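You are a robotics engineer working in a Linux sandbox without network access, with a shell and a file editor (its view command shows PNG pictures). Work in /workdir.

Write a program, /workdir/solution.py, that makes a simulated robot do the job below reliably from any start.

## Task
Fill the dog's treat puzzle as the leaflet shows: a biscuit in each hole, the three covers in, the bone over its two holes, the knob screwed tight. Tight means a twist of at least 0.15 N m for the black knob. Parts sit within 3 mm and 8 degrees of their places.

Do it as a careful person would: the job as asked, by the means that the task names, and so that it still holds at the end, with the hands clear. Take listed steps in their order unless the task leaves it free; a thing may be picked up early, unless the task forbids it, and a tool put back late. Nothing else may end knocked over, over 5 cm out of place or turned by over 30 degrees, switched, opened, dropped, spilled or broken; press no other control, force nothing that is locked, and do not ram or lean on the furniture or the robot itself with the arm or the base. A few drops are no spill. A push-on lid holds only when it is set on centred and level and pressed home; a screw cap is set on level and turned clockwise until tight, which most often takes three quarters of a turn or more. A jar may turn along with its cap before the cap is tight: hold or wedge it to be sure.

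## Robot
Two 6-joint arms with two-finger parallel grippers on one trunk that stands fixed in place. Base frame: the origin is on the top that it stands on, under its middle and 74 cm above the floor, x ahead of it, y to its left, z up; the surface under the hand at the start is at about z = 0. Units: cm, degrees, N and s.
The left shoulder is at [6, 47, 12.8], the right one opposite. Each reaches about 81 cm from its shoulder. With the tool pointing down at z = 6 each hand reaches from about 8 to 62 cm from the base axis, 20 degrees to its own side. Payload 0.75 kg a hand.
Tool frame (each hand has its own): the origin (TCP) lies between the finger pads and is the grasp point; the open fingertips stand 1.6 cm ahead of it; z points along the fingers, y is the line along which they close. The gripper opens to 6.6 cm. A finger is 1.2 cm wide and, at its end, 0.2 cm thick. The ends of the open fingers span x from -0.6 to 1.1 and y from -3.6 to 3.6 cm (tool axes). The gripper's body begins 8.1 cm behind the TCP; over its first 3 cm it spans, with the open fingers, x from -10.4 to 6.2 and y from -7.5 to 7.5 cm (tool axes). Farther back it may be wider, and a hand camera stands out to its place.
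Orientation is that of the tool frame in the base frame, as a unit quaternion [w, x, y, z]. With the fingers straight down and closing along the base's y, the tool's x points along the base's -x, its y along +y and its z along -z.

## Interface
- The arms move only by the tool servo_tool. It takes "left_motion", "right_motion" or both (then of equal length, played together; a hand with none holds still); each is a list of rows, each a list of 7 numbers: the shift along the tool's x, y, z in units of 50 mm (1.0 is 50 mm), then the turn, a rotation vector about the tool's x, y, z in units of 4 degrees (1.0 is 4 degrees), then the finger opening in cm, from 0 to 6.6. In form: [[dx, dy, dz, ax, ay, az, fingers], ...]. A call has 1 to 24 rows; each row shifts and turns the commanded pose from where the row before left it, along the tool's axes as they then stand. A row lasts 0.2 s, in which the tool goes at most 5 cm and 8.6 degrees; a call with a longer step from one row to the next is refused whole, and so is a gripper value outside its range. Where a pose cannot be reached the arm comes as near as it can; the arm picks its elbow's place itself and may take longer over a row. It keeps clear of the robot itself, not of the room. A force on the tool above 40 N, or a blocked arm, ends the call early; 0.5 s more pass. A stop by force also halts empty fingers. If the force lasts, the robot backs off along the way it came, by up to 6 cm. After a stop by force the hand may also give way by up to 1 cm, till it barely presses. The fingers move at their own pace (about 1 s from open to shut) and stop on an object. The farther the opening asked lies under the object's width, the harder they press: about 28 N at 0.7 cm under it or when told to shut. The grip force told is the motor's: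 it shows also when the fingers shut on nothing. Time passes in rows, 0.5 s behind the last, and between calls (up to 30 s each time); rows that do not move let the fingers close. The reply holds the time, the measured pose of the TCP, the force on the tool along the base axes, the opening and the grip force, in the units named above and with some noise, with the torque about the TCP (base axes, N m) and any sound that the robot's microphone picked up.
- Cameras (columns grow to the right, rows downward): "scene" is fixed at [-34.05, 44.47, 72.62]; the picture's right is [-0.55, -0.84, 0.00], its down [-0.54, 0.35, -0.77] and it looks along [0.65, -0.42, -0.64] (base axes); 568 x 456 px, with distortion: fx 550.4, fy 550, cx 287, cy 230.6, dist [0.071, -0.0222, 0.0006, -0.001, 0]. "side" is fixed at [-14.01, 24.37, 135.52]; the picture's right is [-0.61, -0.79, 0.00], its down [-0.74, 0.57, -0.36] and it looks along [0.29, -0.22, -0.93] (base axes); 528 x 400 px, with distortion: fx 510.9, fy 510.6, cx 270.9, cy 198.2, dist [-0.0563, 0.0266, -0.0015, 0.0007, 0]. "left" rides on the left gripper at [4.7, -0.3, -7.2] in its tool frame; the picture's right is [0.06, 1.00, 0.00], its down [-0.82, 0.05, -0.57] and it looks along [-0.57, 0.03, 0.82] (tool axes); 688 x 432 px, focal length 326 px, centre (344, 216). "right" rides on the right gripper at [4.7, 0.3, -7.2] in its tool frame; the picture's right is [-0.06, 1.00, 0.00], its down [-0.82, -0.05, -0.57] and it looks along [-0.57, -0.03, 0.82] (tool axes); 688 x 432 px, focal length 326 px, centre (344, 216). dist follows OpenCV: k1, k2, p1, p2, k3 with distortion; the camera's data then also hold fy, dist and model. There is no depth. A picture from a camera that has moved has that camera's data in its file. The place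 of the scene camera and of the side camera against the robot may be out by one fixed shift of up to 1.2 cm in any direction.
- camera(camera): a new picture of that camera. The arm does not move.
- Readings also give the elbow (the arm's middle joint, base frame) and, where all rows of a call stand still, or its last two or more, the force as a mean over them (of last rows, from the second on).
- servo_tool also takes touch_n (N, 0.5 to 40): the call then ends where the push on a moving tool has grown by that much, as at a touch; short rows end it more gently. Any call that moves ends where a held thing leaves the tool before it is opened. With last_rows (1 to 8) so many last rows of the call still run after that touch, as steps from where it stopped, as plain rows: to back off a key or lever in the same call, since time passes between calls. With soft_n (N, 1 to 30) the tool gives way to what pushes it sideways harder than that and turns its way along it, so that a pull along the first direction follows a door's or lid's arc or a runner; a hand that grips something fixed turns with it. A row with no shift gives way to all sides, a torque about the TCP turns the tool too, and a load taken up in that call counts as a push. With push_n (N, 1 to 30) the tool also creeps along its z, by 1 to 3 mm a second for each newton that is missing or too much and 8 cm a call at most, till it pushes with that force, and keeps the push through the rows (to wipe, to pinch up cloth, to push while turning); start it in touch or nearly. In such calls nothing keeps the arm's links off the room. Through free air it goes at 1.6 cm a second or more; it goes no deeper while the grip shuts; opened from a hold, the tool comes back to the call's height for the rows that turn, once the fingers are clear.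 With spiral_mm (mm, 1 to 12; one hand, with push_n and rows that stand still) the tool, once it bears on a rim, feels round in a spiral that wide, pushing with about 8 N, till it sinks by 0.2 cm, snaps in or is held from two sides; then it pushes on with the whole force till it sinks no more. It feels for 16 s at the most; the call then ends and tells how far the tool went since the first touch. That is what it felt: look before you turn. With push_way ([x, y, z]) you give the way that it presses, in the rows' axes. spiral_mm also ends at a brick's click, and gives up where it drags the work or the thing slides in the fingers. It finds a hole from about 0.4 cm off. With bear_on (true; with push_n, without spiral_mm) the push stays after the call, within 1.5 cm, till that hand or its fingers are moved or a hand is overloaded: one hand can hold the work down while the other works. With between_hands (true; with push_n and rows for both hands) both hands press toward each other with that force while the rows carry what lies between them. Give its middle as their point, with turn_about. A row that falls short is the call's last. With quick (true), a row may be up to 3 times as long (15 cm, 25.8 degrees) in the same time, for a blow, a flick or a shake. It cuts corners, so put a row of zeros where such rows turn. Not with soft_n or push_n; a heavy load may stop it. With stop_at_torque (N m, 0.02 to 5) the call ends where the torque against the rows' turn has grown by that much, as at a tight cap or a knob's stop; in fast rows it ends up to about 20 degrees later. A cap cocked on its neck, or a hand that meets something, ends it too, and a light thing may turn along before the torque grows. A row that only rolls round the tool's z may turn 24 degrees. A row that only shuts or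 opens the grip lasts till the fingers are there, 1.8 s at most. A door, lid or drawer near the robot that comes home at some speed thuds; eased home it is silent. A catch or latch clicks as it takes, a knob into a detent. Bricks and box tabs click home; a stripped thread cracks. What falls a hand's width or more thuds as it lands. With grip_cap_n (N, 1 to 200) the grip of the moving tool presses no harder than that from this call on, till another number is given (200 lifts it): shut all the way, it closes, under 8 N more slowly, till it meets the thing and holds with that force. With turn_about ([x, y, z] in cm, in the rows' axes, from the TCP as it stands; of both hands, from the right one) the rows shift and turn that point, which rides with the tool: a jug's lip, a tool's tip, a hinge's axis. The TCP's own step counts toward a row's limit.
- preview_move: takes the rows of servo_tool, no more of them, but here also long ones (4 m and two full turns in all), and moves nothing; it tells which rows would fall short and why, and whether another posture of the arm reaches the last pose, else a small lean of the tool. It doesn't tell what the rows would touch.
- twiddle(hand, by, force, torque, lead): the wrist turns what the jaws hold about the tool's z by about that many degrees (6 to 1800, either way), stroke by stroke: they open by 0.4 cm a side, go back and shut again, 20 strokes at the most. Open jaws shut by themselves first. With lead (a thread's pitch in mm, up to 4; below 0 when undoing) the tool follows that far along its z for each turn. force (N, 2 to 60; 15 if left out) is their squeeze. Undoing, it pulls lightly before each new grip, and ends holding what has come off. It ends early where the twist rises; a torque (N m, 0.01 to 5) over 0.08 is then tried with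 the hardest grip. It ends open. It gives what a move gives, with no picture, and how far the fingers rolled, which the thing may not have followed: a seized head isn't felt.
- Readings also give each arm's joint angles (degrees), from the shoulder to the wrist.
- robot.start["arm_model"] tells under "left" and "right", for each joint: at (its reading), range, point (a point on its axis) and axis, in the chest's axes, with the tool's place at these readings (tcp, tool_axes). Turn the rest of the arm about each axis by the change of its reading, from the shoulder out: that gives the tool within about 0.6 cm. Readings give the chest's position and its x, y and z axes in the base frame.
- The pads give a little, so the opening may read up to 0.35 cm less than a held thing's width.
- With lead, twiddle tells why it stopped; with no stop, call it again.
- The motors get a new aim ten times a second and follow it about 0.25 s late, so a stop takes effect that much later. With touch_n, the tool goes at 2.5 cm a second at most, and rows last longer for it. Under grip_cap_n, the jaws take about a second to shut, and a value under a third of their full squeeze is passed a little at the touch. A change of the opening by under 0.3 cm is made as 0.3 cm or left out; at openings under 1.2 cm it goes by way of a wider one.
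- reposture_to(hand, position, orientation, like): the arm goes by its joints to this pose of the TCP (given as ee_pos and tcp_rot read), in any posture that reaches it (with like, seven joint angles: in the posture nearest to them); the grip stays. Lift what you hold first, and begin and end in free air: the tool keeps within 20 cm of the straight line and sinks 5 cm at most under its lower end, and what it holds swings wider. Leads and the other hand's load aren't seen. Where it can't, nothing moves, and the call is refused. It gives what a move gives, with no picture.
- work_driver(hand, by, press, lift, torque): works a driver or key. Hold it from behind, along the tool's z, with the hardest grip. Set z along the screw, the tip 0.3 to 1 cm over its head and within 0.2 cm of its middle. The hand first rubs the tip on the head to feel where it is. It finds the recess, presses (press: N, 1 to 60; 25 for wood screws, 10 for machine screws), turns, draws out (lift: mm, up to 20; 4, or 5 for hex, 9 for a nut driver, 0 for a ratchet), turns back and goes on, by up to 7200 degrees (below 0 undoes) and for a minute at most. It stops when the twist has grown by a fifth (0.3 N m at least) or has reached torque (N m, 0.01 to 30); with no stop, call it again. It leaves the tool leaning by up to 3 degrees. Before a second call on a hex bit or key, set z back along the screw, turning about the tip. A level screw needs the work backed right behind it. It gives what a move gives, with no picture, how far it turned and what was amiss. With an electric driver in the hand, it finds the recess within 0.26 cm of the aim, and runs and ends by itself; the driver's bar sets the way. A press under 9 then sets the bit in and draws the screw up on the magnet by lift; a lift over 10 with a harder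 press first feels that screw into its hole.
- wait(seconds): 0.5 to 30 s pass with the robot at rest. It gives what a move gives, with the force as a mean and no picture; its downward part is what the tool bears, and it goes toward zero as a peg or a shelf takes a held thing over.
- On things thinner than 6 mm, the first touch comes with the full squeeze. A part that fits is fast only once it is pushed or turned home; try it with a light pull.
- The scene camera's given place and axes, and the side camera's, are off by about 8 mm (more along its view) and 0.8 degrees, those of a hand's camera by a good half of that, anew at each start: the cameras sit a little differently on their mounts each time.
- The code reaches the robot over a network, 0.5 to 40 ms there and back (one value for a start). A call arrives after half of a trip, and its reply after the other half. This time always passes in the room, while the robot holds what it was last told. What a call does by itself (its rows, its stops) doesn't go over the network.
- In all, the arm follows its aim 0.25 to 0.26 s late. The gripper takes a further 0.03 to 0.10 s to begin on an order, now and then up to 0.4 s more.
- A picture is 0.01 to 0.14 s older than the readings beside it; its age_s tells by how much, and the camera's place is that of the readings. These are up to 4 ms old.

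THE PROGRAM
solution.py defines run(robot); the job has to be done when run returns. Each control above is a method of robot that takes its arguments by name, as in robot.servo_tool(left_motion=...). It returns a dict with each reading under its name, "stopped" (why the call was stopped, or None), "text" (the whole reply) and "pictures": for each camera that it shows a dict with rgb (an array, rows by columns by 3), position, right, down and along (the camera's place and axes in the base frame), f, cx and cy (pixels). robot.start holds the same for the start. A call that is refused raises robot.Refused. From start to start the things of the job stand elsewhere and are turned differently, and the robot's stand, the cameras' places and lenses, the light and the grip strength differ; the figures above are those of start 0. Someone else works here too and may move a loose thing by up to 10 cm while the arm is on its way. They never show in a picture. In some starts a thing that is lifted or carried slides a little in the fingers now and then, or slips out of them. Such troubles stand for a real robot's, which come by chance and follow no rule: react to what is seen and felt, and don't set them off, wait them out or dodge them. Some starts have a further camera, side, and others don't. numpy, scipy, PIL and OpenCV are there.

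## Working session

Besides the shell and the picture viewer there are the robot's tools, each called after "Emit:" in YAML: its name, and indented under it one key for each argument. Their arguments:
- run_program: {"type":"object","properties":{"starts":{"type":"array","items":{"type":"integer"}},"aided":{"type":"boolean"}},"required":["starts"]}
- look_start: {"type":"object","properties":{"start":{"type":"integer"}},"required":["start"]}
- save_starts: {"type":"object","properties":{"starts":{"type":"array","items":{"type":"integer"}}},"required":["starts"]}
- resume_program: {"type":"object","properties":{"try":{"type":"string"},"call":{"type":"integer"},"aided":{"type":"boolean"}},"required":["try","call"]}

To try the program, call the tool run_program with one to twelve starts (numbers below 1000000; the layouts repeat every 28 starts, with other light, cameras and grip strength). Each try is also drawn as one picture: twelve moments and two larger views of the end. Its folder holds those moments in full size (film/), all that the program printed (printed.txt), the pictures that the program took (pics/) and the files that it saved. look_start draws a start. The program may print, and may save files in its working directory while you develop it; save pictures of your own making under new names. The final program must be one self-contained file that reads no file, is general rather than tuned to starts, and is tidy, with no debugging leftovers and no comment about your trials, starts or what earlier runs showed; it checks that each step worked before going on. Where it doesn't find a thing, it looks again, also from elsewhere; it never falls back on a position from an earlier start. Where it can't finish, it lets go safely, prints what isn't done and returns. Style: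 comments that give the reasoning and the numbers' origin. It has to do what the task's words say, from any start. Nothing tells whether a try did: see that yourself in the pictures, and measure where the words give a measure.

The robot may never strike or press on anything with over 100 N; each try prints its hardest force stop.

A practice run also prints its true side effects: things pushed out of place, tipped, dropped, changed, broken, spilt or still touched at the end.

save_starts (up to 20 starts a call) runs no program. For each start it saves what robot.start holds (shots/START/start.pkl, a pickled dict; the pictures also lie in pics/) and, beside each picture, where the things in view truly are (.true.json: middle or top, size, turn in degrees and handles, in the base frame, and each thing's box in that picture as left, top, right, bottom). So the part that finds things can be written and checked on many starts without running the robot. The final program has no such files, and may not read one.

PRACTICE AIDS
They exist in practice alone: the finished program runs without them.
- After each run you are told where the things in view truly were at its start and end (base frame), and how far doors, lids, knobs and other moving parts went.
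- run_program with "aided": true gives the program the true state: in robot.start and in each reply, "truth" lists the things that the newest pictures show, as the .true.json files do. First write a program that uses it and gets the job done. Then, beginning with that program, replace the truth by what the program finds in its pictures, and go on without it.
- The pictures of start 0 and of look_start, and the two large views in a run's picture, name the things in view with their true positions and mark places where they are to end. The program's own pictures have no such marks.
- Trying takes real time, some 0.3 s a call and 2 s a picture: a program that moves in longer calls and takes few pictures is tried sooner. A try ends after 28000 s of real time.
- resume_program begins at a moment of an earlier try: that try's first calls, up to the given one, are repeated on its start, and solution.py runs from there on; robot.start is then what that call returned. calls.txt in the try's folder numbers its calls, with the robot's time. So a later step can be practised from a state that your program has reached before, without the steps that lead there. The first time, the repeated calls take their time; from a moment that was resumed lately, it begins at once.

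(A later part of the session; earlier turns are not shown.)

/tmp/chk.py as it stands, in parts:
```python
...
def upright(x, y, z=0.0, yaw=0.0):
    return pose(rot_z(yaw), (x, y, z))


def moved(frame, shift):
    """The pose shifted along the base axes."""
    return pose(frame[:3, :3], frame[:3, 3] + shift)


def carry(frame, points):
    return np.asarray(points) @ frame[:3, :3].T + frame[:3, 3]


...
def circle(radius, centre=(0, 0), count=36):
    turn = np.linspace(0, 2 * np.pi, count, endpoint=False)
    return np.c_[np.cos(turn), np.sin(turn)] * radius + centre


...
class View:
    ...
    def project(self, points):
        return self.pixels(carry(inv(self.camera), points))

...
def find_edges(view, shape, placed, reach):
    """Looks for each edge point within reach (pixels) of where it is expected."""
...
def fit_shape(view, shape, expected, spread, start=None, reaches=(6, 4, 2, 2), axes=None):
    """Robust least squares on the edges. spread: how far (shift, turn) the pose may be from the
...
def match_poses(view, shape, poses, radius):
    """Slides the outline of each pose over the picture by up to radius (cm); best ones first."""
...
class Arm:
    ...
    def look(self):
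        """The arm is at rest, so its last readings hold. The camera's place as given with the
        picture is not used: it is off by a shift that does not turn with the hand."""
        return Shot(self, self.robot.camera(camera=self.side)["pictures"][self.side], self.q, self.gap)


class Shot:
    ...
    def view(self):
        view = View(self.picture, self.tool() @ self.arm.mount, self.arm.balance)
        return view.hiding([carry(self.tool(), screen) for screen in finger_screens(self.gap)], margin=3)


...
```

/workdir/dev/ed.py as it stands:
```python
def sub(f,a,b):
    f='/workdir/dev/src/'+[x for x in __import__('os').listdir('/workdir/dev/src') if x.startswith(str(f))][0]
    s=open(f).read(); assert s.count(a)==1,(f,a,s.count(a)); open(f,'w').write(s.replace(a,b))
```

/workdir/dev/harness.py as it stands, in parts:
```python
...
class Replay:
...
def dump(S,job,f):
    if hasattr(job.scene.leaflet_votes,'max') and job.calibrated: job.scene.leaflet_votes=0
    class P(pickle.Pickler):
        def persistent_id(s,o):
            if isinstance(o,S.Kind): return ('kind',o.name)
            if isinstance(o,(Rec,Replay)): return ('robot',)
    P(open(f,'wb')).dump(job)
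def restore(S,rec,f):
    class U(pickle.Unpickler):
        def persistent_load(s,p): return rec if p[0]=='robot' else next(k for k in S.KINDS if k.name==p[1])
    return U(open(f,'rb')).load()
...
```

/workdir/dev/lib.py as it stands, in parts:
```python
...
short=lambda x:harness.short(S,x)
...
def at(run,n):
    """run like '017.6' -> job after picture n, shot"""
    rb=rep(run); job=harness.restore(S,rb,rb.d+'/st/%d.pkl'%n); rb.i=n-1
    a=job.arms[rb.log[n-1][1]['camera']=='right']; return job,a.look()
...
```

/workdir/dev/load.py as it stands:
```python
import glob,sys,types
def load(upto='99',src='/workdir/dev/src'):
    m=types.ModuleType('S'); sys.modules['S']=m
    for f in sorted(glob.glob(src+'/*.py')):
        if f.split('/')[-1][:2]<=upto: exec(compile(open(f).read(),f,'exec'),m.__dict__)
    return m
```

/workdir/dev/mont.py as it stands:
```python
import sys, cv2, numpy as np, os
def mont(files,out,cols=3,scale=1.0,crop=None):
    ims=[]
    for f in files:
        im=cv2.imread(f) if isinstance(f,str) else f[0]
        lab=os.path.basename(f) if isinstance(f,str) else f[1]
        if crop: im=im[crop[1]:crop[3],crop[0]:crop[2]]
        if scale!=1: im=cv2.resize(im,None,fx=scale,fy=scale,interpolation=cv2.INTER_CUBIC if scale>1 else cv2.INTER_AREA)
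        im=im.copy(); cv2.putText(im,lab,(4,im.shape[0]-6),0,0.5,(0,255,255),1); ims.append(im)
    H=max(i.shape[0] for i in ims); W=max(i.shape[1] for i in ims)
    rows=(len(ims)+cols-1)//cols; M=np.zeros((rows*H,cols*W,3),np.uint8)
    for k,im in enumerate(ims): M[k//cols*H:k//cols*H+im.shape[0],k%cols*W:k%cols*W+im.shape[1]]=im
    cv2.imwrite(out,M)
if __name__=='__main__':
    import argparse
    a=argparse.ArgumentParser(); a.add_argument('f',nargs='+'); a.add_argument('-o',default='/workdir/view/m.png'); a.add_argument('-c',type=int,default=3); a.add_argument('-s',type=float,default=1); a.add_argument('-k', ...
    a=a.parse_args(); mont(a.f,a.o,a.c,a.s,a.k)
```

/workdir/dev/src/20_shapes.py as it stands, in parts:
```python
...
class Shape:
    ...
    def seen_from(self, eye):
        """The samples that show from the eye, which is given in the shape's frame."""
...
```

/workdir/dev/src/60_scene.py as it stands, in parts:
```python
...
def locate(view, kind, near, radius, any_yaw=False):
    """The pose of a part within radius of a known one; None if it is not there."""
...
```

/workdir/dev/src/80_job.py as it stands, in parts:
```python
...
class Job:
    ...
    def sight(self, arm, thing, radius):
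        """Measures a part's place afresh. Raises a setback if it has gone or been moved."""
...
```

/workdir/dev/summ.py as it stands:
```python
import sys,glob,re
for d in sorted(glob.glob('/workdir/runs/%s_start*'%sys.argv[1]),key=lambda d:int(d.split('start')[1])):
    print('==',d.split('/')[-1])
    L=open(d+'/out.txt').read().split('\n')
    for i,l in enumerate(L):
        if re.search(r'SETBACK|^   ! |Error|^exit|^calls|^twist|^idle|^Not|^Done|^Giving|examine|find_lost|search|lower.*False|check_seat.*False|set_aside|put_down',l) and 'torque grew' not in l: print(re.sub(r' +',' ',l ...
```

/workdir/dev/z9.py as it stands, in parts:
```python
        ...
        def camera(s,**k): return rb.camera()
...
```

```bash
cd /workdir/dev; python summ.py 040 | cut -c1-190 | awk '/^==/{n=0}{if(n++<22)print}'; tail -50 ../runs/040_start323/out.txt | cut -c1-260
```

```text
== 040_start312
#85 SETBACK in take: the biscuit is not in the fingers
#89 t137 find_lost 
#89 t137 search biscuit [ 9.47 18.28 2.88]
#96 t153 examine biscuit [ 9.1 18.71 0.8 ] 0
#107 t167 put_down L [10.00 -1.00 0.00|70.0 0.0]
#157 t230 put_down L [14.00 -1.00 0.00|10.0 0.0]
#231 t319 put_down L [14.00 -1.00 0.00|-30.0 0.0]
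#294 t390 search square cover [ 31.14 -15.36 3.44]
Done: all parts sit in their places and the knob is tight.
calls 585 pics 125 wall 1120 cpu 40
== 040_start313
Done: all parts sit in their places and the knob is tight.
calls 439 pics 80 wall 873 cpu 29
== 040_start314
#291 SETBACK in sight: the knob is not where it was
#291 t358 search knob [30.65 5.11 3.51]
Done: all parts sit in their places and the knob is tight.
calls 427 pics 84 wall 881 cpu 29
== 040_start315
#262 t332 search knob [32.24 -4.22 3.54]
Done: all parts sit in their places and the knob is tight.
calls 484 pics 117 wall 1026 cpu 42
== 040_start316
#199 t256 search square cover [19.17 -1.34 3.49]
Done: all parts sit in their places and the knob is tight.
calls 464 pics 102 wall 981 cpu 32
== 040_start317
Done: all parts sit in their places and the knob is tight.
calls 418 pics 83 wall 833 cpu 29
== 040_start318
#244 lower R [0.27 0. 3.52] [35.92 -0.53 2.64] -> False 6 calls miss [-0.03 -0.13 -0.32] F [-11.3 -19.9 9.2]
 ! call 277 servo_tool stopped in row 4 (left hand): the held thing left the tool; the commanded pose is now the measured one
#277 SETBACK in take: the left arm was stopped: stopped in row 4 (left hand): the held thing left the tool; the commanded pose is now the measured one
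#279 t352 find_lost 
#279 t352 search bone [51.81 26.29 11.73]
#281 t354 examine bone [50.92 27.37 0.8 ] 0
Done: all parts sit in their places and the knob is tight.
calls 442 pics 88 wall 906 cpu 34
== 040_start319
Done: all parts sit in their places and the knob is tight.
calls 406 pics 80 wall 854 cpu 27
== 040_start320
#256 t314 search bone [35.18 6.7 3.45]
#437 SETBACK in put_in: the knob does not go in
#438 t561 set_aside R
#438 t561 put_down R [22.00 7.00 0.00|20.0 0.0]
Done: all parts sit in their places and the knob is tight.
calls 581 pics 126 wall 1150 cpu 38
== 040_start321
#156 t207 search round cover [25.55 -4.3 3.58]
#313 t469 put_down L [12.00 11.00 0.00|-150.0 0.0]
 ! call 338 servo_tool stopped in row 10 (right hand): the held thing left the tool; the commanded pose is now the measured one
#338 SETBACK in line_up: the right arm was stopped: stopped in row 10 (right hand): the held thing left the tool; the commanded pose is now the measured one
#342 t512 find_lost 
#342 t512 search bone [24.72 -8.87 10.31]
#344 t516 examine bone [15.66 -6.23 4.3 ] 0
#346 t518 find_lost 
#346 t518 search bone [22.72 -2.54 3.59]
#348 t524 examine bone [16.77 -3.68 4.3 ] 0
#355 t539 examine bone [22.11 -3.89 4.3 ] 0
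#358 t547 find_lost 
#358 t547 search bone [22.57 -2.95 3.41]
#360 t554 examine bone [16.71 -3.67 4.3 ] 0
Done: all parts sit in their places and the knob is tight.
calls 517 pics 119 wall 1087 cpu 52
== 040_start322
#154 SETBACK in sight: the round cover is not where it was
#260 t336 search knob [25.01 12.34 3.47]
 ! call 303 servo_tool None ["right hand out of reach, approached as far as the arm can: row 21 (row 21: the arm would meet the robot's body; short by 1.1 cm and 2.0 degr
#427 lower R [0.86 0. 2.54] [30.05 12.19 5.81] -> False 30 calls miss [-0.06 -0.15 -0.64] F [ 4.4 12.6 4.4]
#465 lower R [0.86 0. 2.54] [30.05 12.21 5.78] -> False 26 calls miss [ 0.07 -0.2 -0.6 ] F [4.8 8. 7.8]
Done: all parts sit in their places and the knob is tight.
calls 596 pics 125 wall 1254 cpu 43
== 040_start323
#112 SETBACK in sight: the biscuit is not where it was
#114 SETBACK in sight: the biscuit is not where it was
#116 SETBACK in sight: the biscuit is not where it was
#118 SETBACK in sight: the biscuit is not where it was
#120 SETBACK in sight: the biscuit is not where it was
#122 SETBACK in sight: the biscuit is not where it was
#124 SETBACK in sight: the biscuit is not where it was
#126 SETBACK in sight: the biscuit is not where it was
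#128 SETBACK in sight: the biscuit is not where it was
#130 SETBACK in sight: the biscuit is not where it was
#132 SETBACK in sight: the biscuit is not where it was
#134 SETBACK in sight: the biscuit is not where it was
Giving up, as 12 attempts did not do it. Not done: first biscuit under the bone, second biscuit under the bone, round cover, square cover, triangle cover, bone, knob, scr
calls 135 pics 45 wall 236 cpu 19
#116    new biscuit [17.95 42.62 -0.09|-0.0 0.0]
#116 SETBACK in sight: the biscuit is not where it was
first biscuit under the bone: the biscuit is not where it was
#116   plan_fetch first biscuit under the bone -> (biscuit[17.95 42.62 -0.09|-0.0 0.0] move(5.4 left tilt -16 turn 110)[28.49 1.96 1.05|-174.0 0.3] True) cpu 0.1
#116 t170 take L biscuit[17.95 42.62 -0.09|-0.0 0.0] [0.58 -0.34 2.41|-30.0 164.0]
#118    new biscuit [13.95 37.04 -0.15|-0.0 0.0]
#118 SETBACK in sight: the biscuit is not where it was
first biscuit under the bone: the biscuit is not where it was
#118   plan_fetch first biscuit under the bone -> (biscuit[13.95 37.04 -0.15|-0.0 0.0] move(5.7 left tilt -16 turn 140)[28.49 1.96 1.05|-174.0 0.3] True) cpu 0.1
#118 t172 take L biscuit[13.95 37.04 -0.15|-0.0 0.0] [0.34 -0.58 2.41|-60.0 164.0]
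#120    new biscuit [17.95 42.67 -0.01|-0.0 0.0]
#120 SETBACK in sight: the biscuit is not where it was
first biscuit under the bone: the biscuit is not where it was
#120   plan_fetch first biscuit under the bone -> (biscuit[17.95 42.67 -0.01|-0.0 0.0] move(5.3 left tilt -16 turn 110)[28.49 1.96 1.05|-174.0 0.3] True) cpu 0.1
#120 t174 take L biscuit[17.95 42.67 -0.01|-0.0 0.0] [0.58 -0.34 2.41|-30.0 164.0]
#122    new biscuit [13.99 37.05 -0.12|-0.0 0.0]
#122 SETBACK in sight: the biscuit is not where it was
first biscuit under the bone: the biscuit is not where it was
#122   plan_fetch first biscuit under the bone -> (biscuit[13.99 37.05 -0.12|-0.0 0.0] move(5.6 left tilt -16 turn 140)[28.49 1.96 1.05|-174.0 0.3] True) cpu 0.1
#122 t176 take L biscuit[13.99 37.05 -0.12|-0.0 0.0] [0.34 -0.58 2.41|-60.0 164.0]
#124    new biscuit [17.96 42.66 -0.05|-0.0 0.0]
#124 SETBACK in sight: the biscuit is not where it was
first biscuit under the bone: the biscuit is not where it was
#124   plan_fetch first biscuit under the bone -> (biscuit[17.96 42.66 -0.05|-0.0 0.0] move(5.3 left tilt -16 turn 110)[28.49 1.96 1.05|-174.0 0.3] True) cpu 0.1
#124 t178 take L biscuit[17.96 42.66 -0.05|-0.0 0.0] [0.58 -0.34 2.41|-30.0 164.0]
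#126    new biscuit [13.97 37.04 -0.14|-0.0 0.0]
#126 SETBACK in sight: the biscuit is not where it was
first biscuit under the bone: the biscuit is not where it was
#126   plan_fetch first biscuit under the bone -> (biscuit[13.97 37.04 -0.14|-0.0 0.0] move(5.7 left tilt -16 turn 140)[28.49 1.96 1.05|-174.0 0.3] True) cpu 0.1
#126 t180 take L biscuit[13.97 37.04 -0.14|-0.0 0.0] [0.34 -0.58 2.41|-60.0 164.0]
#128    new biscuit [17.95 42.63 -0.09|-0.0 0.0]
#128 SETBACK in sight: the biscuit is not where it was
first biscuit under the bone: the biscuit is not where it was
#128   plan_fetch first biscuit under the bone -> (biscuit[17.95 42.63 -0.09|-0.0 0.0] move(5.4 left tilt -16 turn 110)[28.49 1.96 1.05|-174.0 0.3] True) cpu 0.1
#128 t182 take L biscuit[17.95 42.63 -0.09|-0.0 0.0] [0.58 -0.34 2.41|-30.0 164.0]
#130    new biscuit [13.95 37.05 -0.14|-0.0 0.0]
#130 SETBACK in sight: the biscuit is not where it was
first biscuit under the bone: the biscuit is not where it was
#130   plan_fetch first biscuit under the bone -> (biscuit[13.95 37.05 -0.14|-0.0 0.0] move(5.7 left tilt -16 turn 140)[28.49 1.96 1.05|-174.0 0.3] True) cpu 0.1
#130 t184 take L biscuit[13.95 37.05 -0.14|-0.0 0.0] [0.34 -0.58 2.41|-60.0 164.0]
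#132    new biscuit [17.96 42.64 -0.03|-0.0 0.0]
#132 SETBACK in sight: the biscuit is not where it was
first biscuit under the bone: the biscuit is not where it was
#132   plan_fetch first biscuit under the bone -> (biscuit[17.96 42.64 -0.03|-0.0 0.0] move(5.3 left tilt -16 turn 110)[28.49 1.96 1.05|-174.0 0.3] True) cpu 0.1
#132 t186 take L biscuit[17.96 42.64 -0.03|-0.0 0.0] [0.58 -0.34 2.41|-30.0 164.0]
#134    new biscuit [13.99 37.04 -0.10|-0.0 0.0]
#134 SETBACK in sight: the biscuit is not where it was
first biscuit under the bone: the biscuit is not where it was
Giving up, as 12 attempts did not do it. Not done: first biscuit under the bone, second biscuit under the bone, round cover, square cover, triangle cover, bone, knob, screwing the knob tight, the last check.
calls 135 pics 45 wall 236 cpu 19
```

```bash
cd /workdir/dev; python lib.py 040.323:112,114,116,118; cat src/30_vision.py
```

```text
# ---------------------------------------------------------------------------
# Pictures, and fitting a shape's pose to the edges in one.
# ---------------------------------------------------------------------------


def colour_maps(rgb):
    """For each material how much each pixel looks like it, from 0 to 1.

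    The logs of red and of blue over green change little with light and shade. Typical
    (red, blue): table (-0.3, -0.5), wood (0.2, -0.8), biscuit (0.7, -1.2), covers (1.8, -0.6),
    (-0.7, 0.6) and (-1.0, -1.2), bone and knob (0, -0.1). Faces that are lit by the board turn
    towards its colour, and wood in the shade reddens, though less than a biscuit as dark.
    """
    log = np.log(rgb + 8)
    red, blue, bright = log[..., 0] - log[..., 1], log[..., 2] - log[..., 1], rgb.max(2)
    dark = -1.2 * np.log(rgb[..., :2].mean(2) + 15)
    warm = ramp(-blue, 0.25, 0.45)
    off_table = ramp(red, -0.22, -0.08)
    return {
        "dark": dark,
        "finger": np.minimum(dark, -1.2 * np.log(50)),  # without the edges between a finger's own faces
        "table": ramp(-red, 0.05, 0.18) * ramp(-blue, 0.05, 0.2),
        "wood": ramp(red, -0.15, 0.12) * warm * ramp(-red, -1.1, -0.7),
        "biscuit": ramp(red + 0.0015 * bright, 0.68, 0.88) * warm * ramp(-red, -1.5, -1.1),
        "red": ramp(red + 0.25 * blue, 0.6, 1.0),
        "blue": 0.5 * ramp(blue, -0.42, -0.1) + 0.5 * ramp(blue - 0.5 * red, 0.1, 0.55),
        "green": ramp(-red - 0.6 * blue, 0.7, 1.1) * ramp(-blue, 0.2, 0.5),
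        "white": off_table * ramp(blue, -0.6, -0.38) * ramp(-red, -0.4, -0.25) * ramp(bright, 60, 130),
        "black": np.maximum(ramp(-bright, -50, -25), off_table * ramp(-red, -0.7, -0.5) * ramp(-bright, -125, -75)),
    }


def white_balance(picture):
    """Gains that take a camera's colour cast out, going by the green of the table."""
    log = np.log(cv2.GaussianBlur(picture["rgb"].astype(np.float32), (0, 0), 1) + 8)
    red, blue = log[..., 0] - log[..., 1], log[..., 2] - log[..., 1]
    green = (red < -0.08) & (red > -0.7) & (blue < -0.15) & (log[..., 1] > 4)
    if green.mean() < 0.03:
        return np.ones(3, np.float32)
    return np.exp([-0.29 - np.median(red[green]), 0, -0.47 - np.median(blue[green])]).astype(np.float32)


def pick_pixels(image, pixels):
    pixels = pixels.astype(np.float32)
    return cv2.remap(image, pixels[..., 0], pixels[..., 1], cv2.INTER_LINEAR, borderValue=0)


class View:
    """A picture of a hand camera. `free` is 1 where nothing is known to be in the way."""

    def __init__(self, picture, camera, balance):
        rgb = cv2.GaussianBlur(picture["rgb"] * balance, (0, 0), 0.7)
        self.maps = colour_maps(rgb)
        self.shade = np.sqrt(rgb + 2)  # evens out the contrast of dark and of light things
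        self.camera = camera
        self.focal = picture["f"]
        self.centre = np.array([picture["cx"], picture["cy"]]) - 0.5
        self.free = np.ones(rgb.shape[:2], np.float32)

    def pixels(self, points):
        """Pixels of points that are given in the camera's frame."""
        return points[..., :2] / np.maximum(points[..., 2:], 0.3) * self.focal + self.centre

    def project(self, points):
        return self.pixels(carry(inv(self.camera), points))

    def on_plane(self, pixels, height):
        rays = at_height((pixels - self.centre) / self.focal, 1) @ self.camera[:3, :3].T
        eye = self.camera[:3, 3]
        return eye + rays * ((height - eye[2]) / np.minimum(rays[:, 2:], -1e-3))

    def hiding(self, solids, margin=2):
        """The same view with the convex solids (corners in the base frame) masked out."""
        other = copy.copy(self)
        other.free = self.free.copy()
        for corners in solids:
            local = carry(inv(self.camera), corners)
            if local[:, 2].max() > 0.3:
                outline = cv2.convexHull(np.round(self.pixels(local)).astype(np.int32))
                cv2.fillConvexPoly(other.free, outline, 0)
                cv2.polylines(other.free, [outline], True, 0, 2 * margin + 1)
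        return other


def project_edges(view, shape, placed):
    """The shape's visible edge points, with their pixels and outward normals in the picture."""
    relative = inv(view.camera) @ placed
    edges = shape.seen_from(inv(relative)[:3, 3])
    local = carry(relative, edges["point"])
    pixel = view.pixels(local)
    along = unit(view.pixels(local + 0.01 * edges["along"] @ relative[:3, :3].T) - pixel)
    out = view.pixels(local + 0.01 * edges["out"] @ relative[:3, :3].T) - pixel
    normal = along[:, ::-1] * (1, -1)
    edges.update(pixel=pixel, normal=normal * np.where((normal * out).sum(1) < 0, -1, 1)[:, None])
    in_view = (local[:, 2] > 1) & (abs(pixel - view.centre) < view.centre - 2).all(1)
    return {key: value[in_view] for key, value in edges.items()}


def edge_strength(view, shape, edges, offsets):
    """Along each normal, at offsets half a pixel apart: how much it looks like that edge."""
    offsets = offsets[0] + 0.5 * np.arange(-3, len(offsets) + 3)
    line = edges["pixel"][:, None] + offsets[:, None] * edges["normal"][:, None]
    aside = (edges["normal"][:, ::-1] * (1, -1))[:, None]
    lines = np.concatenate([line - aside, line, line + aside])

    def profile(image):
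        values = pick_pixels(image, lines)
        return values.reshape(3, len(line), *values.shape[1:]).mean(0)

    colour = np.choose(edges["colour"][:, None], [profile(view.maps[name]) for name in shape.colours])
    shade, free = profile(view.shade), pick_pixels(view.free, line) > 0.99
    slope = norm(shade[:, 4:-2] - shade[:, 2:-4], axis=2)
    inside, outside = colour[:, :-6], colour[:, 6:]
    # A crease, or an outline before a like colour, shows by the step in shading alone.
    by_shading = np.where(edges["crease"], 1.0, np.where(edges["mark"], 0.0, 0.4))[:, None]
    strength = by_shading * ramp(slope, 0.1, 0.8) * np.minimum(inside, outside) + np.maximum(inside - outside, 0)
    free = free[:, :-6] & free[:, 6:]
    return np.clip(strength, 0, 1) * free, slope, free


def find_edges(view, shape, placed, reach):
    """Looks for each edge point within reach (pixels) of where it is expected."""
    edges = project_edges(view, shape, placed)
    if len(edges["pixel"]) < 8:
        return None
    offsets = np.arange(-reach - 2, reach + 2.1, 0.5)
    strength, slope, free = edge_strength(view, shape, edges, offsets)
    rows = np.arange(len(slope))
    best = 4 + np.argmax((strength * np.exp(-0.6 * (offsets / reach) ** 2))[:, 4:-4], 1)
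    # Colour tells which edge it is, but the steepest shading tells best just where.
    window = best[:, None] + np.arange(-3, 4)
    peak = window[rows, np.argmax(slope[rows[:, None], window], 1)]
    before, top, after = (slope[rows, peak + k] for k in (-1, 0, 1))
    fine = np.clip(0.5 * (before - after) / np.minimum(before - 2 * top + after, -1e-6), -0.5, 0.5)
    edges["found"] = edges["pixel"] + (offsets[peak] + 0.5 * fine)[:, None] * edges["normal"]
    edges["hit"] = strength[rows, best] > 0.2
    return {key: value[free[:, len(offsets) // 2]] for key, value in edges.items()}


class Fit:
    """A pose, the share and number of edge points that agree, and the information matrix."""

    def __init__(self, placed, score=0.0, count=0, information=None):
        self.pose, self.score, self.count, self.information = placed, score, count, information


def fit_shape(view, shape, expected, spread, start=None, reaches=(6, 4, 2, 2), axes=None):
    """Robust least squares on the edges. spread: how far (shift, turn) the pose may be from the
    expected one, in its own axes or in the given ones."""
    into_axes = np.eye(6) if axes is None else np.kron(np.eye(2), axes.T @ expected[:3, :3])
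    prior = into_axes.T @ np.diag(1 / np.square(spread)) @ into_axes
    placed = expected if start is None else start
    for reach in reaches:
        edges = find_edges(view, shape, placed, reach)
        if edges is None or edges["hit"].sum() < 8:
            return Fit(placed)
        point, normal, found = (edges[key][edges["hit"]] for key in ("point", "normal", "found"))
        for width in np.maximum(reach * np.array([0.8, 0.5, 0.35]), 0.9):
            relative = inv(view.camera) @ placed
            local = carry(relative, point)
            miss = ((found - view.pixels(local)) * normal).sum(1)
            pull = np.c_[normal, -(normal * local[:, :2]).sum(1) / local[:, 2]] * view.focal / local[:, 2:]
            pull = pull @ relative[:3, :3]
            rate = np.c_[pull, np.radians(np.cross(point, pull))]
            # Neighbouring points err alike, so each counts as if it were good to 1.5 pixels.
            weight = 1 / (1 + (miss / width) ** 2) ** 2 / 1.5**2
            information = rate.T @ (rate * weight[:, None])
            wanted = rate.T @ (weight * miss) - prior @ step_between(expected, placed)
            placed = nudged(placed, np.linalg.solve(information + prior, wanted))
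    count = int((abs(miss) < 1.2).sum())
    return Fit(placed, count / len(edges["hit"]), count, information)


def match_poses(view, shape, poses, radius):
    """Slides the outline of each pose over the picture by up to radius (cm); best ones first."""
    ranked = []
    for placed in poses:
        edges = project_edges(view, shape, placed)
        outline = ~edges["crease"] & ~edges["mark"]
        if outline.sum() < 8:
            continue
        keep = np.flatnonzero(outline)[:: 1 + outline.sum() // 60]
        pixel, normal, colour = (edges[key][keep] for key in ("pixel", "normal", "colour"))
        depth = carry(inv(view.camera), placed[:3, 3])[2]
        steps = np.linspace(-radius, radius, 2 * int(np.ceil(radius / max(0.13, 2 * depth / view.focal))) + 1)
        shifts = np.stack(np.meshgrid(steps, steps), -1).reshape(-1, 2)
        total = np.zeros(len(shifts))
        for number in np.unique(colour):
            at = pixel[colour == number] + shifts[:, None] * view.focal / depth
            gap = max(2.0, 0.12 * view.focal / depth) * normal[colour == number]
            image = view.maps[shape.colours[number]]
            drop = pick_pixels(image, at - gap) - pick_pixels(image, at + gap)
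            total += (drop * pick_pixels(view.free, at)).sum(1)
        shift = view.camera[:3, :2] @ shifts[np.argmax(total)]
        ranked.append((total.max() / len(keep), moved(placed, shift)))
    return [placed for _, placed in sorted(ranked, key=lambda entry: -entry[0])]


def find_board(view, spread):
    """Looks for the board anywhere in the picture; None if it is not there."""
    cell = 0.5
    xs, ys = np.arange(-25, 85, cell), np.arange(-75, 75, cell)
    ground = at_height(np.stack(np.meshgrid(xs, ys), -1).reshape(-1, 2), BOARD_TOP)
    pixels = view.project(ground).reshape(len(ys), len(xs), 2)
    wood, free = pick_pixels(view.maps["wood"], pixels), pick_pixels(view.free, pixels)
    if (wood * free).sum() * cell**2 < 30:
        return None
    # Seen from straight above, wood should fill the outline and end there, and holes be dark.
    light = -pick_pixels(view.maps["dark"], pixels)
    bright = ramp(light - np.percentile(light[wood * free > 0.5], 70), -0.9, -0.3)
    plan = (wood * (0.4 + 0.6 * bright) - 0.45) * free
    template = np.zeros((88, 88), np.float32)
    template[19:69, 9:79] = -1
    template[25:63, 15:73] = 1
    for x, y in PLAIN_HOLES + tuple(centre for centre, _ in RECESSES.values()):
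        cv2.circle(template, (round(43.5 + x / cell), round(43.5 + y / cell)), 3, -2, -1)
    peaks = []
    for yaw in range(0, 360, 6):
        turned = cv2.warpAffine(template, cv2.getRotationMatrix2D((43.5, 43.5), -yaw, 1), (88, 88))
        _, height, _, (column, row) = cv2.minMaxLoc(cv2.matchTemplate(plan, turned, cv2.TM_CCORR))
        peaks.append((height, upright(xs[column] + 43.5 * cell, ys[row] + 43.5 * cell, BOARD_TOP, yaw)))
    fits = [fit_shape(view, BOARD, placed, spread, reaches=(14, 12, 9, 6, 4, 2, 2))
            for _, placed in sorted(peaks, key=lambda peak: -peak[0])[:8]]
    best = max(fits, key=lambda fit: fit.count * fit.score)
    return best if best.score > 0.7 and best.count > 110 else None
```

View /workdir/view/m1.png

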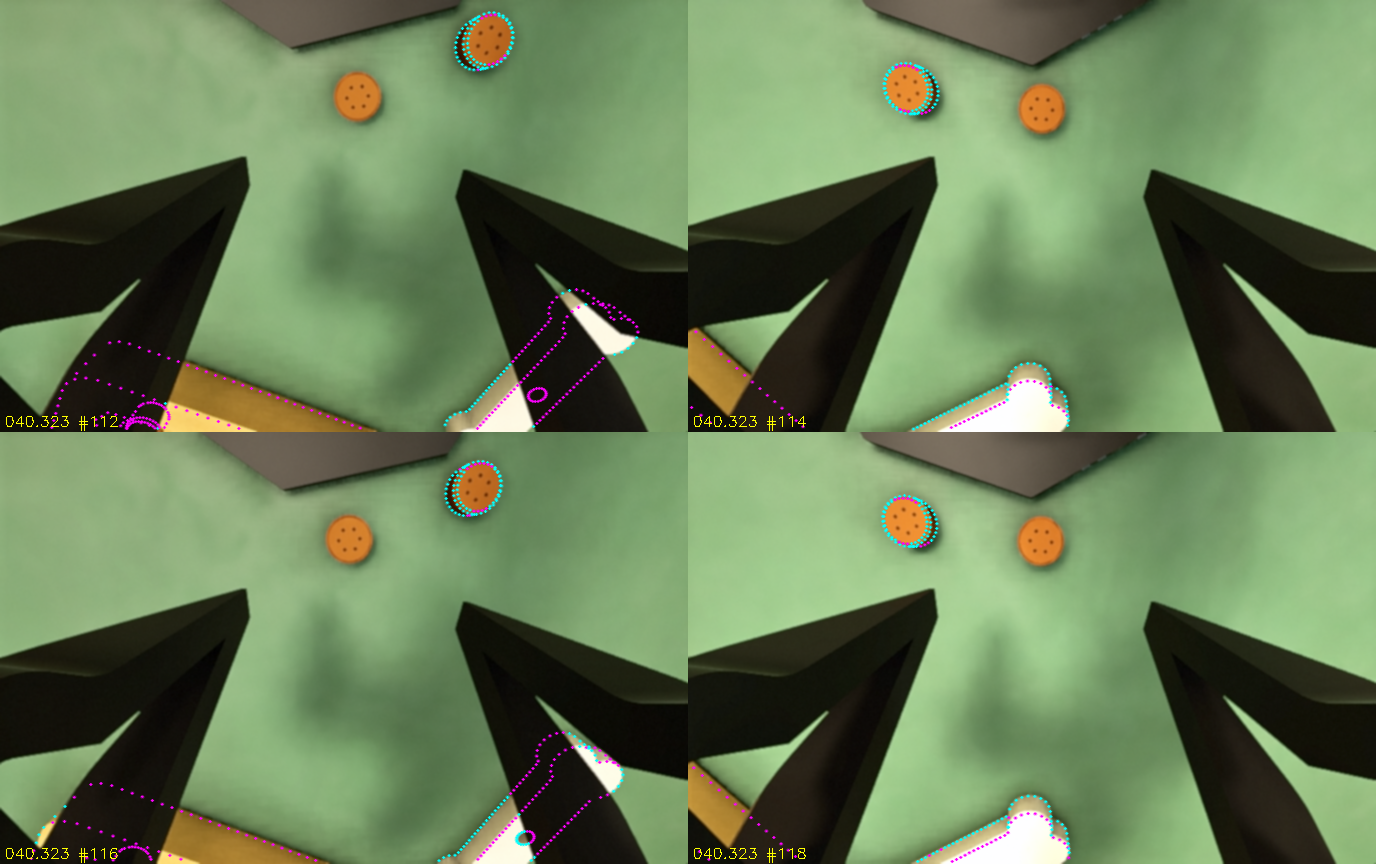

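```bash
cd /workdir/dev; cat src/20_shapes.py | sed -n 1,154p; grep -n -i -A12 'def biscuit\|BISCUIT =' src/25_things.py | head -50; cat > c3.py <<'E'
import lib,numpy as np
S=lib.S
for n,xy in ((112,(13.95,37.04)),(114,(17.95,42.62))):
    job,sh=lib.at('040.323',n); v=sh.view(); near=S.upright(*xy,-0.05); kind=S.BISCUIT
    print('eye',v.camera[:3,3])
    for start in S.match_poses(v,kind.shape,[near],2.0)[:3]:
        ray=start[:3,3]-v.camera[:3,3]; start=S.moved(start,ray*(near[2,3]-start[2,3])/ray[2])
        f=S.fit_shape(v,kind.shape,start,[1,1,.3,1,1,.1]); print(lib.short(start),lib.short(f),len(kind.shape.seen_from(S.carry(S.inv(f.pose),v.camera[:3,3]))['point']))
        e=S.find_edges(v,kind.shape,f.pose,2); m=((e['found']-e['pixel'])*e['normal']).sum(1)
        for z in np.unique(e['point'][:,2].round(2)):
            k=e['point'][:,2].round(2)==z; print(z,k.sum(),'crease',e['crease'][k].sum(),'hit',e['hit'][k].sum(),'miss',m[k].mean().round(2),m[k].std().round(2))
E
python c3.py
```

```text
# ---------------------------------------------------------------------------
# Shapes of the things, as the edges that a camera sees of them. The sizes were
# measured in close-up pictures. A part's origin is the middle of its underside.
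# ---------------------------------------------------------------------------


def circle(radius, centre=(0, 0), count=36):
    turn = np.linspace(0, 2 * np.pi, count, endpoint=False)
    return np.c_[np.cos(turn), np.sin(turn)] * radius + centre


def rectangle(half_x, half_y):
    return np.array([[1, 1], [-1, 1], [-1, -1], [1, -1]]) * (half_x, half_y)


def blunt_triangle(to_side, to_corner):
    """Equilateral with cut corners, one of which points along +y."""
    half = (2 * to_side - to_corner) / np.sqrt(3)
    corner = np.array([[half, to_corner], [-half, to_corner]])
    return np.vstack([corner @ rot_z(turn)[:2, :2].T for turn in (0, 120, 240)])


def along_loop(loop, count):
    """Evenly spread points of an anticlockwise loop, and the outward normals there."""
    sides = np.roll(loop, -1, 0) - loop
    starts = np.r_[0, np.cumsum(norm(sides, axis=1))]
    way = (np.arange(count) + 0.5) / count * starts[-1]
    side = np.searchsorted(starts, way) - 1
    along = unit(sides)[side]
    return loop[side] + along * (way - starts[side])[:, None], along[:, ::-1] * (1, -1)


def at_height(flat, height):
    return np.c_[flat, np.full(len(flat), height)]


class Shape:
    """Convex solids, and points on their edges and on marks on their faces.

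    Each point knows the two faces that meet there. Where just one of them faces
    the camera it lies on the outline, at which the solid's colour ends. Where
    both do it lies on a crease, which shows as a step in shading.
    """

    def __init__(self):
        self.solids, self.colours, self.samples = [], [], {}

    def _add(self, colour, point, along, out, faces, crease=False, mark=False):
        if colour not in self.colours:
            self.colours.append(colour)
        count = len(point)
        new = dict(point=point, along=along, out=out,
                   first=np.broadcast_to(faces[0], (count, 3)),
                   second=np.broadcast_to(faces[1], (count, 3)),
                   colour=np.full(count, self.colours.index(colour)),
                   crease=np.full(count, crease), mark=np.full(count, mark),
                   solid=np.full(count, len(self.solids) - 1))
        self.samples = {key: np.concatenate([self.samples.get(key, value[:0]), value])
                        for key, value in new.items()}

    def solid(self, colour, loop, profile, count, creases=()):
        """A prism on the loop; profile lists (inset, height) from the bottom up."""
        sides = unit(np.roll(loop, -1, 0) - loop)[:, ::-1] * (1, -1)
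        before = np.roll(sides, 1, 0)
        mitre = (sides + before) / (1 + (sides * before).sum(1))[:, None]
        rings = [at_height(loop - inset * mitre, height) for inset, height in profile]
        slopes = unit(np.diff(np.array(profile, float), axis=0))[:, ::-1]
        slopes = np.vstack([(0, -1), slopes, (0, 1)])

        def face(outward, level):
            return at_height(outward * slopes[level, 0], slopes[level, 1])

        normals = np.vstack([face(sides, level) for level in range(len(slopes))])
        limits = (normals * np.vstack(rings[:1] + rings)).sum(1)
        distinct = slice(len(loop) - 1, 1 - len(loop))  # the two end faces come once per side
        self.solids.append((normals[distinct], limits[distinct], np.vstack(rings)))
        if colour is None:
            return self
        for level, ring in enumerate(rings):
            flat, outward = along_loop(ring[:, :2], count)
            faces = face(outward, level), face(outward, level + 1)
            self._add(colour, at_height(flat, ring[0, 2]), at_height(outward[:, ::-1] * (-1, 1), 0),
                      faces[0] + faces[1], faces, crease=level in creases)
        for level in range(1, len(rings)):
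            rise = rings[level] - rings[level - 1]
            faces = face(sides, level), face(before, level)
            for share in (0.25, 0.5, 0.75) if rise[0, 2] > 0.5 else ():
                self._add(colour, rings[level - 1] + share * rise, unit(rise), faces[0] + faces[1], faces)
        return self

    def mark(self, loop, height, count, cone=0.0):
        """A dark patch or hole on an upper face; with a cone it shows from steeply above only."""
        flat, outward = along_loop(loop, count)
        faces = at_height(outward * cone, 1), at_height(-outward * cone, 1)
        self._add("dark", at_height(flat, height), at_height(outward[:, ::-1] * (-1, 1), 0),
                  at_height(outward, 0), faces, mark=True)
        return self

    def finger_edge(self, start, end, out, count):
        """An edge of a finger, which the hand's camera always sees from behind."""
        points = np.linspace(start, end, count + 4)[2:-2]
        self._add("finger", points, np.tile(unit(end - start), (count, 1)), np.tile(out, (count, 1)),
                  (-UP, -UP), mark=True)
        return self

    def above(self, height):
        """The shape without the edges under a height, which are hidden while it sits in a hole."""
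        upper = copy.copy(self)
        upper.samples = {key: value[self.samples["point"][:, 2] > height] for key, value in self.samples.items()}
        return upper

    def joined(self, other, placed):
        """This shape and another, which stands at a pose in this one's frame, as one."""
        whole, added = Shape(), dict(other.samples)
        whole.colours = self.colours + other.colours
        whole.solids = self.solids + [(*planes, corners)
                                      for planes, corners in zip(other.planes_at(placed), other.corners_at(placed))]
        added.update({key: added[key] @ placed[:3, :3].T for key in ("along", "out", "first", "second")},
                     point=carry(placed, added["point"]), colour=added["colour"] + len(self.colours),
                     solid=added["solid"] + len(self.solids))
        whole.samples = {key: np.concatenate([value, added[key]]) for key, value in self.samples.items()}
        return whole

    def corners_at(self, placed):
        return [carry(placed, corners) for _, _, corners in self.solids]

    def planes_at(self, placed, margin=0.0):
        """Each solid, grown by the margin, as the half-spaces normals @ point < limits."""
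        turned = [(normals @ placed[:3, :3].T, limits) for normals, limits, _ in self.solids]
        return [(normals, limits + normals @ placed[:3, 3] + margin) for normals, limits in turned]

    def corners(self):
        return np.vstack([solid[2] for solid in self.solids])

    def seen_from(self, eye):
        """The samples that show from the eye, which is given in the shape's frame."""
        samples = self.samples
        rays = eye - samples["point"]
        first, second = ((rays * samples[key]).sum(1) > 0 for key in ("first", "second"))
        shows = np.where(first & second, samples["crease"] | samples["mark"],
                         (first != second) & ~samples["mark"])
        for number, (normals, limits, _) in enumerate(self.solids):
            index = np.flatnonzero(shows & (samples["solid"] != number))
            # A ray is inside a convex solid between its last entry and its first exit;
            # 0.05 cm of margin also drops points that merely touch another solid.
            depth = limits + 0.05 - samples["point"][index] @ normals.T
            rate = rays[index] @ normals.T
            cross = depth / np.where(abs(rate) < 1e-9, 1e-9, rate)
            enter = np.where(rate < -1e-9, cross, 0).max(1, initial=0)
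            leave = np.where(rate >= -1e-9, cross, 1).min(1, initial=1)
            shows[index[enter < leave]] = False
        seen = {key: samples[key][shows] for key in ("point", "along", "out", "colour", "mark")}
        seen["crease"] = (first & second & samples["crease"])[shows]
        return seen
48:def biscuit_shape():
49-    profile = [(0.13, 0), (0, 0.13), (0, 1.31), (0.13, 1.5)]
50-    return Shape().solid("biscuit", circle(1.2), profile, 32, creases=(2, 3))
51-
52-
53-# A biscuit is held by its upper part, as there is no room for fingers beside it in a hole.
54:BISCUIT = Kind("biscuit", biscuit_shape(), "biscuit", 0, width=2.4, tips=0.65, squeeze=12)
55-ROUND_COVER = cover_kind("round cover", "red", circle(2.6), 0)
56-SQUARE_COVER = cover_kind("square cover", "blue", rectangle(2.4, 2.4), 90)
57-TRIANGLE_COVER = cover_kind("triangle cover", "green", blunt_triangle(2.0, 2.95), 120)
58-BONE = Kind("bone", bone_shape(), "white", 180, width=3.6, tips=0.5, squeeze=FIRM)
59-KNOB = Kind("knob", knob_shape(), "black", 0, width=3.2, tips=0.75, squeeze=FIRM)
60-BISCUIT_DOTS = at_height(circle(0.55, count=6), 0)
61-KINDS = (ROUND_COVER, SQUARE_COVER, TRIANGLE_COVER, BONE, KNOB, BISCUIT)
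62-
63-# The board's frame has its origin in the middle of the top face, x along its length and y
64-# towards the stud. Holes and recesses have a 0.15 cm chamfer.
65-BOARD_HALF = np.array([14.5, 9.5])
66-BOARD_TOP = 3.5
eye [13.45 36.61 19.06]
[14.06 37.11 -0.05|0.0 0.0] fit[14.05 37.07 -0.14|-0.0 0.0] s0.50 n32 64
1.31 32 crease 0 hit 32 miss -0.19 0.3
1.5 32 crease 32 hit 32 miss 1.92 0.31
eye [17.79 42.08 18.83]
[17.84 42.67 -0.05|0.0 0.0] fit[17.91 42.66 -0.13|0.0 0.0] s0.55 n35 64
1.31 32 crease 0 hit 32 miss -0.24 0.32
1.5 32 crease 32 hit 32 miss 1.8 0.32
```

```bash
cd /workdir/dev; rm -rf src_v2; cp -r src src_v2; cat load.py; cat > c4.py <<'E'
"""score of every sight() in recorded runs; usage: c4.py srcdir out.pkl"""
import sys,glob,re,pickle,numpy as np,harness
from load import load
S=load(src='/workdir/dev/'+sys.argv[1])
got=[]
f=S.best_sighting
def bs(view,kind,fits,a,b):
    best=max(fits,key=lambda fit:fit.count*fit.score,default=None); r=f(view,kind,fits,a,b)
    got.append((best,r,0 if best is None else len(kind.shape.seen_from(S.carry(S.inv(best.pose),view.camera[:3,3]))['point']))); return r
S.best_sighting=bs
out={}
for d in sorted(glob.glob('/workdir/runs/039_*')+glob.glob('/workdir/runs/040_*')):
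    rb=harness.Replay(d)
    L=open(d+'/out.txt').read().split('\n'); items=[]
    for l in L:
        m=re.match(r'#(\d+) +sight \w ([a-z ]+)\[(\S+) (\S+) (\S+)\|(\S+) (\S+)\] (\S+)',l)
        if m and float(m[7])<1: items.append((int(m[1]),m[2],S.upright(*map(float,m.group(3,4,5,6))),float(m[8])))
        m=re.match(r'#(\d+) t\d+ take \w ([a-z ]+)\[(\S+) (\S+) (\S+)\|(\S+) (\S+)\]',l)
        if m: last=m
        m=re.match(r'#(\d+) SETBACK in sight',l)
        if m and float(last[7])<1: items.append((int(m[1]),last[2],S.upright(*map(float,last.group(3,4,5,6))),2.0))
    for n,name,near,rad in items:
        job=harness.restore(S,rb,d+'/st/%d.pkl'%n); rb.i=n-1
        a=job.arms[rb.log[n-1][1]['camera']=='right']; v=a.look().view(); kind=next(k for k in S.KINDS if k.name==name)
        S.locate(v,kind,near,rad,any_yaw=rad>1); best,r,facing=got[-1]
        out[d[-12:],n]=(name,rad,best and best.score,best and best.count/max(facing,1),r,near)
pickle.dump(out,open(sys.argv[2],'wb'))
E
python - <<'E'
from ed import sub
sub(30,'''    in_view = (local[:, 2] > 1) & (abs(pixel - view.centre) < view.centre - 2).all(1)
    return {key: value[in_view] for key, value in edges.items()}
''','''    shows = (local[:, 2] > 1) & (abs(pixel - view.centre) < view.centre - 2).all(1)
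    # A crease within 3 pixels of the outline is lost in its blur.
    crease = edges["crease"]
    shows[crease] &= norm(pixel[crease][:, None] - pixel[~crease], axis=2).min(1, initial=np.inf) > 3
    return {key: value[shows] for key, value in edges.items()}
''')
E
export OMP_NUM_THREADS=1; (python c4.py src_v2 /tmp/s_old.pkl & python c4.py src /tmp/s_new.pkl; wait) 2>&1 | tail -5
cat > c5.py <<'E'
import pickle,numpy as np
np.set_printoptions(precision=2,suppress=True,linewidth=200)
o,n=[pickle.load(open('/tmp/s_%s.pkl'%k,'rb')) for k in ('old','new')]
for name in sorted({v[0] for v in o.values()}):
  for rad in (2.0,0.8):
    ks=[k for k in o if o[k][0]==name and o[k][1]==rad and (o[k][4] is not None or n[k][4] is not None)]
    f=lambda d,i:np.percentile([d[k][i] for k in ks],[0,5,50])
    both=[k for k in ks if o[k][4] is not None and n[k][4] is not None]
    print(name,rad,len(ks),'score',f(o,2),f(n,2),'share',f(o,3),f(n,3),'moved',np.percentile([np.linalg.norm(o[k][4][:3,3]-n[k][4][:3,3]) for k in both],[50,95,100]))
print([(k,o[k][0],o[k][2],n[k][2]) for k in o if o[k][4] is None and '323' not in k[0] or n[k][4] is None])
E
python c5.py
```

```text
import glob,sys,types
def load(upto='99',src='/workdir/dev/src'):
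    m=types.ModuleType('S'); sys.modules['S']=m
    for f in sorted(glob.glob(src+'/*.py')):
        if f.split('/')[-1][:2]<=upto: exec(compile(open(f).read(),f,'exec'),m.__dict__)
    return m
biscuit 2.0 138 score [0.5  0.53 0.74] [0.58 0.63 0.84] share [0.5  0.53 0.74] [0.4  0.44 0.56] moved [0.06 0.11 0.16]
biscuit 0.8 122 score [0.7  0.75 0.85] [0.74 0.76 0.86] share [0.7  0.75 0.85] [0.6  0.61 0.72] moved [0.03 0.07 0.09]
bone 2.0 26 score [0.89 0.89 0.97] [0.89 0.91 0.98] share [0.67 0.67 0.73] [0.66 0.67 0.72] moved [0.   0.01 0.02]
bone 0.8 28 score [0.88 0.92 0.95] [0.86 0.92 0.96] share [0.7  0.71 0.74] [0.67 0.7  0.74] moved [0. 0. 0.]
knob 2.0 24 score [0.76 0.79 0.91] [0.79 0.81 0.93] share [0.76 0.79 0.91] [0.69 0.71 0.84] moved [0.   0.04 0.04]
knob 0.8 24 score [0.76 0.78 0.87] [0.75 0.77 0.88] share [0.76 0.78 0.87] [0.7  0.73 0.83] moved [0.   0.01 0.01]
round cover 2.0 23 score [0.84 0.87 0.91] [0.87 0.88 0.94] share [0.83 0.84 0.91] [0.75 0.78 0.82] moved [0.03 0.05 0.06]
round cover 0.8 23 score [0.85 0.88 0.91] [0.88 0.89 0.92] share [0.85 0.85 0.9 ] [0.81 0.83 0.86] moved [0.   0.02 0.02]
square cover 2.0 23 score [0.82 0.83 0.92] [0.85 0.87 0.93] share [0.82 0.82 0.92] [0.74 0.77 0.83] moved [0.03 0.05 0.06]
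square cover 0.8 23 score [0.81 0.82 0.9 ] [0.82 0.86 0.91] share [0.79 0.82 0.9 ] [0.75 0.78 0.83] moved [0.01 0.02 0.03]
triangle cover 2.0 24 score [0.8  0.85 0.89] [0.82 0.84 0.91] share [0.77 0.81 0.89] [0.73 0.74 0.81] moved [0.01 0.06 0.23]
triangle cover 0.8 24 score [0.78 0.87 0.93] [0.82 0.86 0.93] share [0.75 0.83 0.89] [0.75 0.77 0.84] moved [0.01 0.02 0.02]
[(('039_start301', 147), 'biscuit', 0.0, 0.0), (('039_start309', 44), 'biscuit', 0.0, 0.0), (('040_start314', 291), 'knob', 0.06382978723404255, 0.07317073170731707), (('040_start322', 154), 'round cover', 0.0, 0.0)]
```

```bash
cd /workdir/dev; cat > c6.py <<'E'
import pickle,numpy as np,lib,cv2,dbg
from mont import mont
S=lib.S
n=pickle.load(open('/tmp/s_new.pkl','rb'))
ks=sorted([k for k in n if n[k][0]=='biscuit' and n[k][4] is not None],key=lambda k:n[k][2])[:12]
ims=[]
for k in ks:
    run=k[0].replace('_start','.'); job,sh=lib.at(run,k[1]); v=sh.view(); P=n[k][4]
    e=S.find_edges(v,S.BISCUIT.shape,P,2); m=((e['found']-e['pixel'])*e['normal']).sum(1)
    print(k,round(n[k][2],2),round(n[k][3],2),[(float(z),int(q.sum()),int((e['hit'][q]&(abs(m[q])<1.2)).sum())) for z in np.unique(e['point'][:,2].round(2)) for q in [e['point'][:,2].round(2)==z]])
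    c=v.project(P[:3,3]+(0,0,1)).astype(int); im=np.pad(sh.picture['rgb'],((50,50),(50,50),(0,0)))[c[1]+10:c[1]+90,c[0]+10:c[0]+90]
    im=cv2.resize(im,None,fx=4,fy=4,interpolation=cv2.INTER_CUBIC)
    for p,ok in zip(e['pixel'],e['hit']&(abs(m)<1.2)): cv2.circle(im,tuple(((p-c+40+.5)*4).astype(int).tolist()),1,(0,255,255) if ok else (255,0,255),-1)
    ims.append((im,run))
mont(ims,'/workdir/view/m1.png',4,1)
E
python c6.py
```

```text
('039_start309', 69) 0.58 0.4 [(0.13, 14, 11), (0.43, 2, 2), (0.72, 2, 2), (1.02, 2, 2), (1.31, 25, 16), (1.5, 14, 0)]
('039_start306', 96) 0.59 0.42 [(0.13, 14, 11), (0.43, 2, 2), (0.72, 2, 2), (1.02, 2, 2), (1.31, 25, 17), (1.5, 14, 1)]
('039_start308', 111) 0.6 0.41 [(0.13, 12, 9), (0.43, 2, 2), (0.72, 2, 2), (1.02, 2, 2), (1.31, 26, 15), (1.5, 13, 4)]
('039_start310', 123) 0.61 0.42 [(0.13, 13, 8), (0.43, 2, 2), (0.72, 2, 2), (1.02, 2, 2), (1.31, 25, 19), (1.5, 13, 2)]
('039_start303', 89) 0.62 0.43 [(0.13, 14, 10), (0.43, 2, 2), (0.72, 2, 2), (1.02, 2, 2), (1.31, 24, 19), (1.5, 14, 1)]
('039_start303', 64) 0.63 0.44 [(0.13, 14, 9), (0.43, 2, 2), (0.72, 2, 2), (1.02, 2, 2), (1.31, 25, 22), (1.5, 14, 0)]
('040_start313', 44) 0.63 0.44 [(0.13, 14, 10), (0.43, 2, 2), (0.72, 2, 2), (1.02, 2, 2), (1.31, 25, 18), (1.5, 14, 2)]
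('039_start300', 65) 0.63 0.43 [(0.13, 13, 8), (0.43, 2, 2), (0.72, 2, 2), (1.02, 2, 2), (1.31, 26, 21), (1.5, 12, 0)]
('039_start310', 65) 0.63 0.43 [(0.13, 13, 7), (0.43, 2, 2), (0.72, 2, 2), (1.02, 2, 2), (1.31, 26, 20), (1.5, 12, 2)]
('039_start300', 44) 0.64 0.44 [(0.13, 14, 11), (0.43, 2, 2), (0.72, 2, 2), (1.02, 2, 2), (1.31, 24, 19), (1.5, 14, 3)]
('040_start316', 121) 0.67 0.48 [(0.13, 14, 11), (0.43, 2, 2), (0.72, 2, 2), (1.02, 2, 2), (1.31, 26, 25), (1.5, 14, 0)]
('040_start320', 44) 0.67 0.46 [(0.13, 13, 10), (0.43, 2, 2), (0.72, 2, 2), (1.02, 2, 2), (1.31, 26, 20), (1.5, 12, 0)]
```

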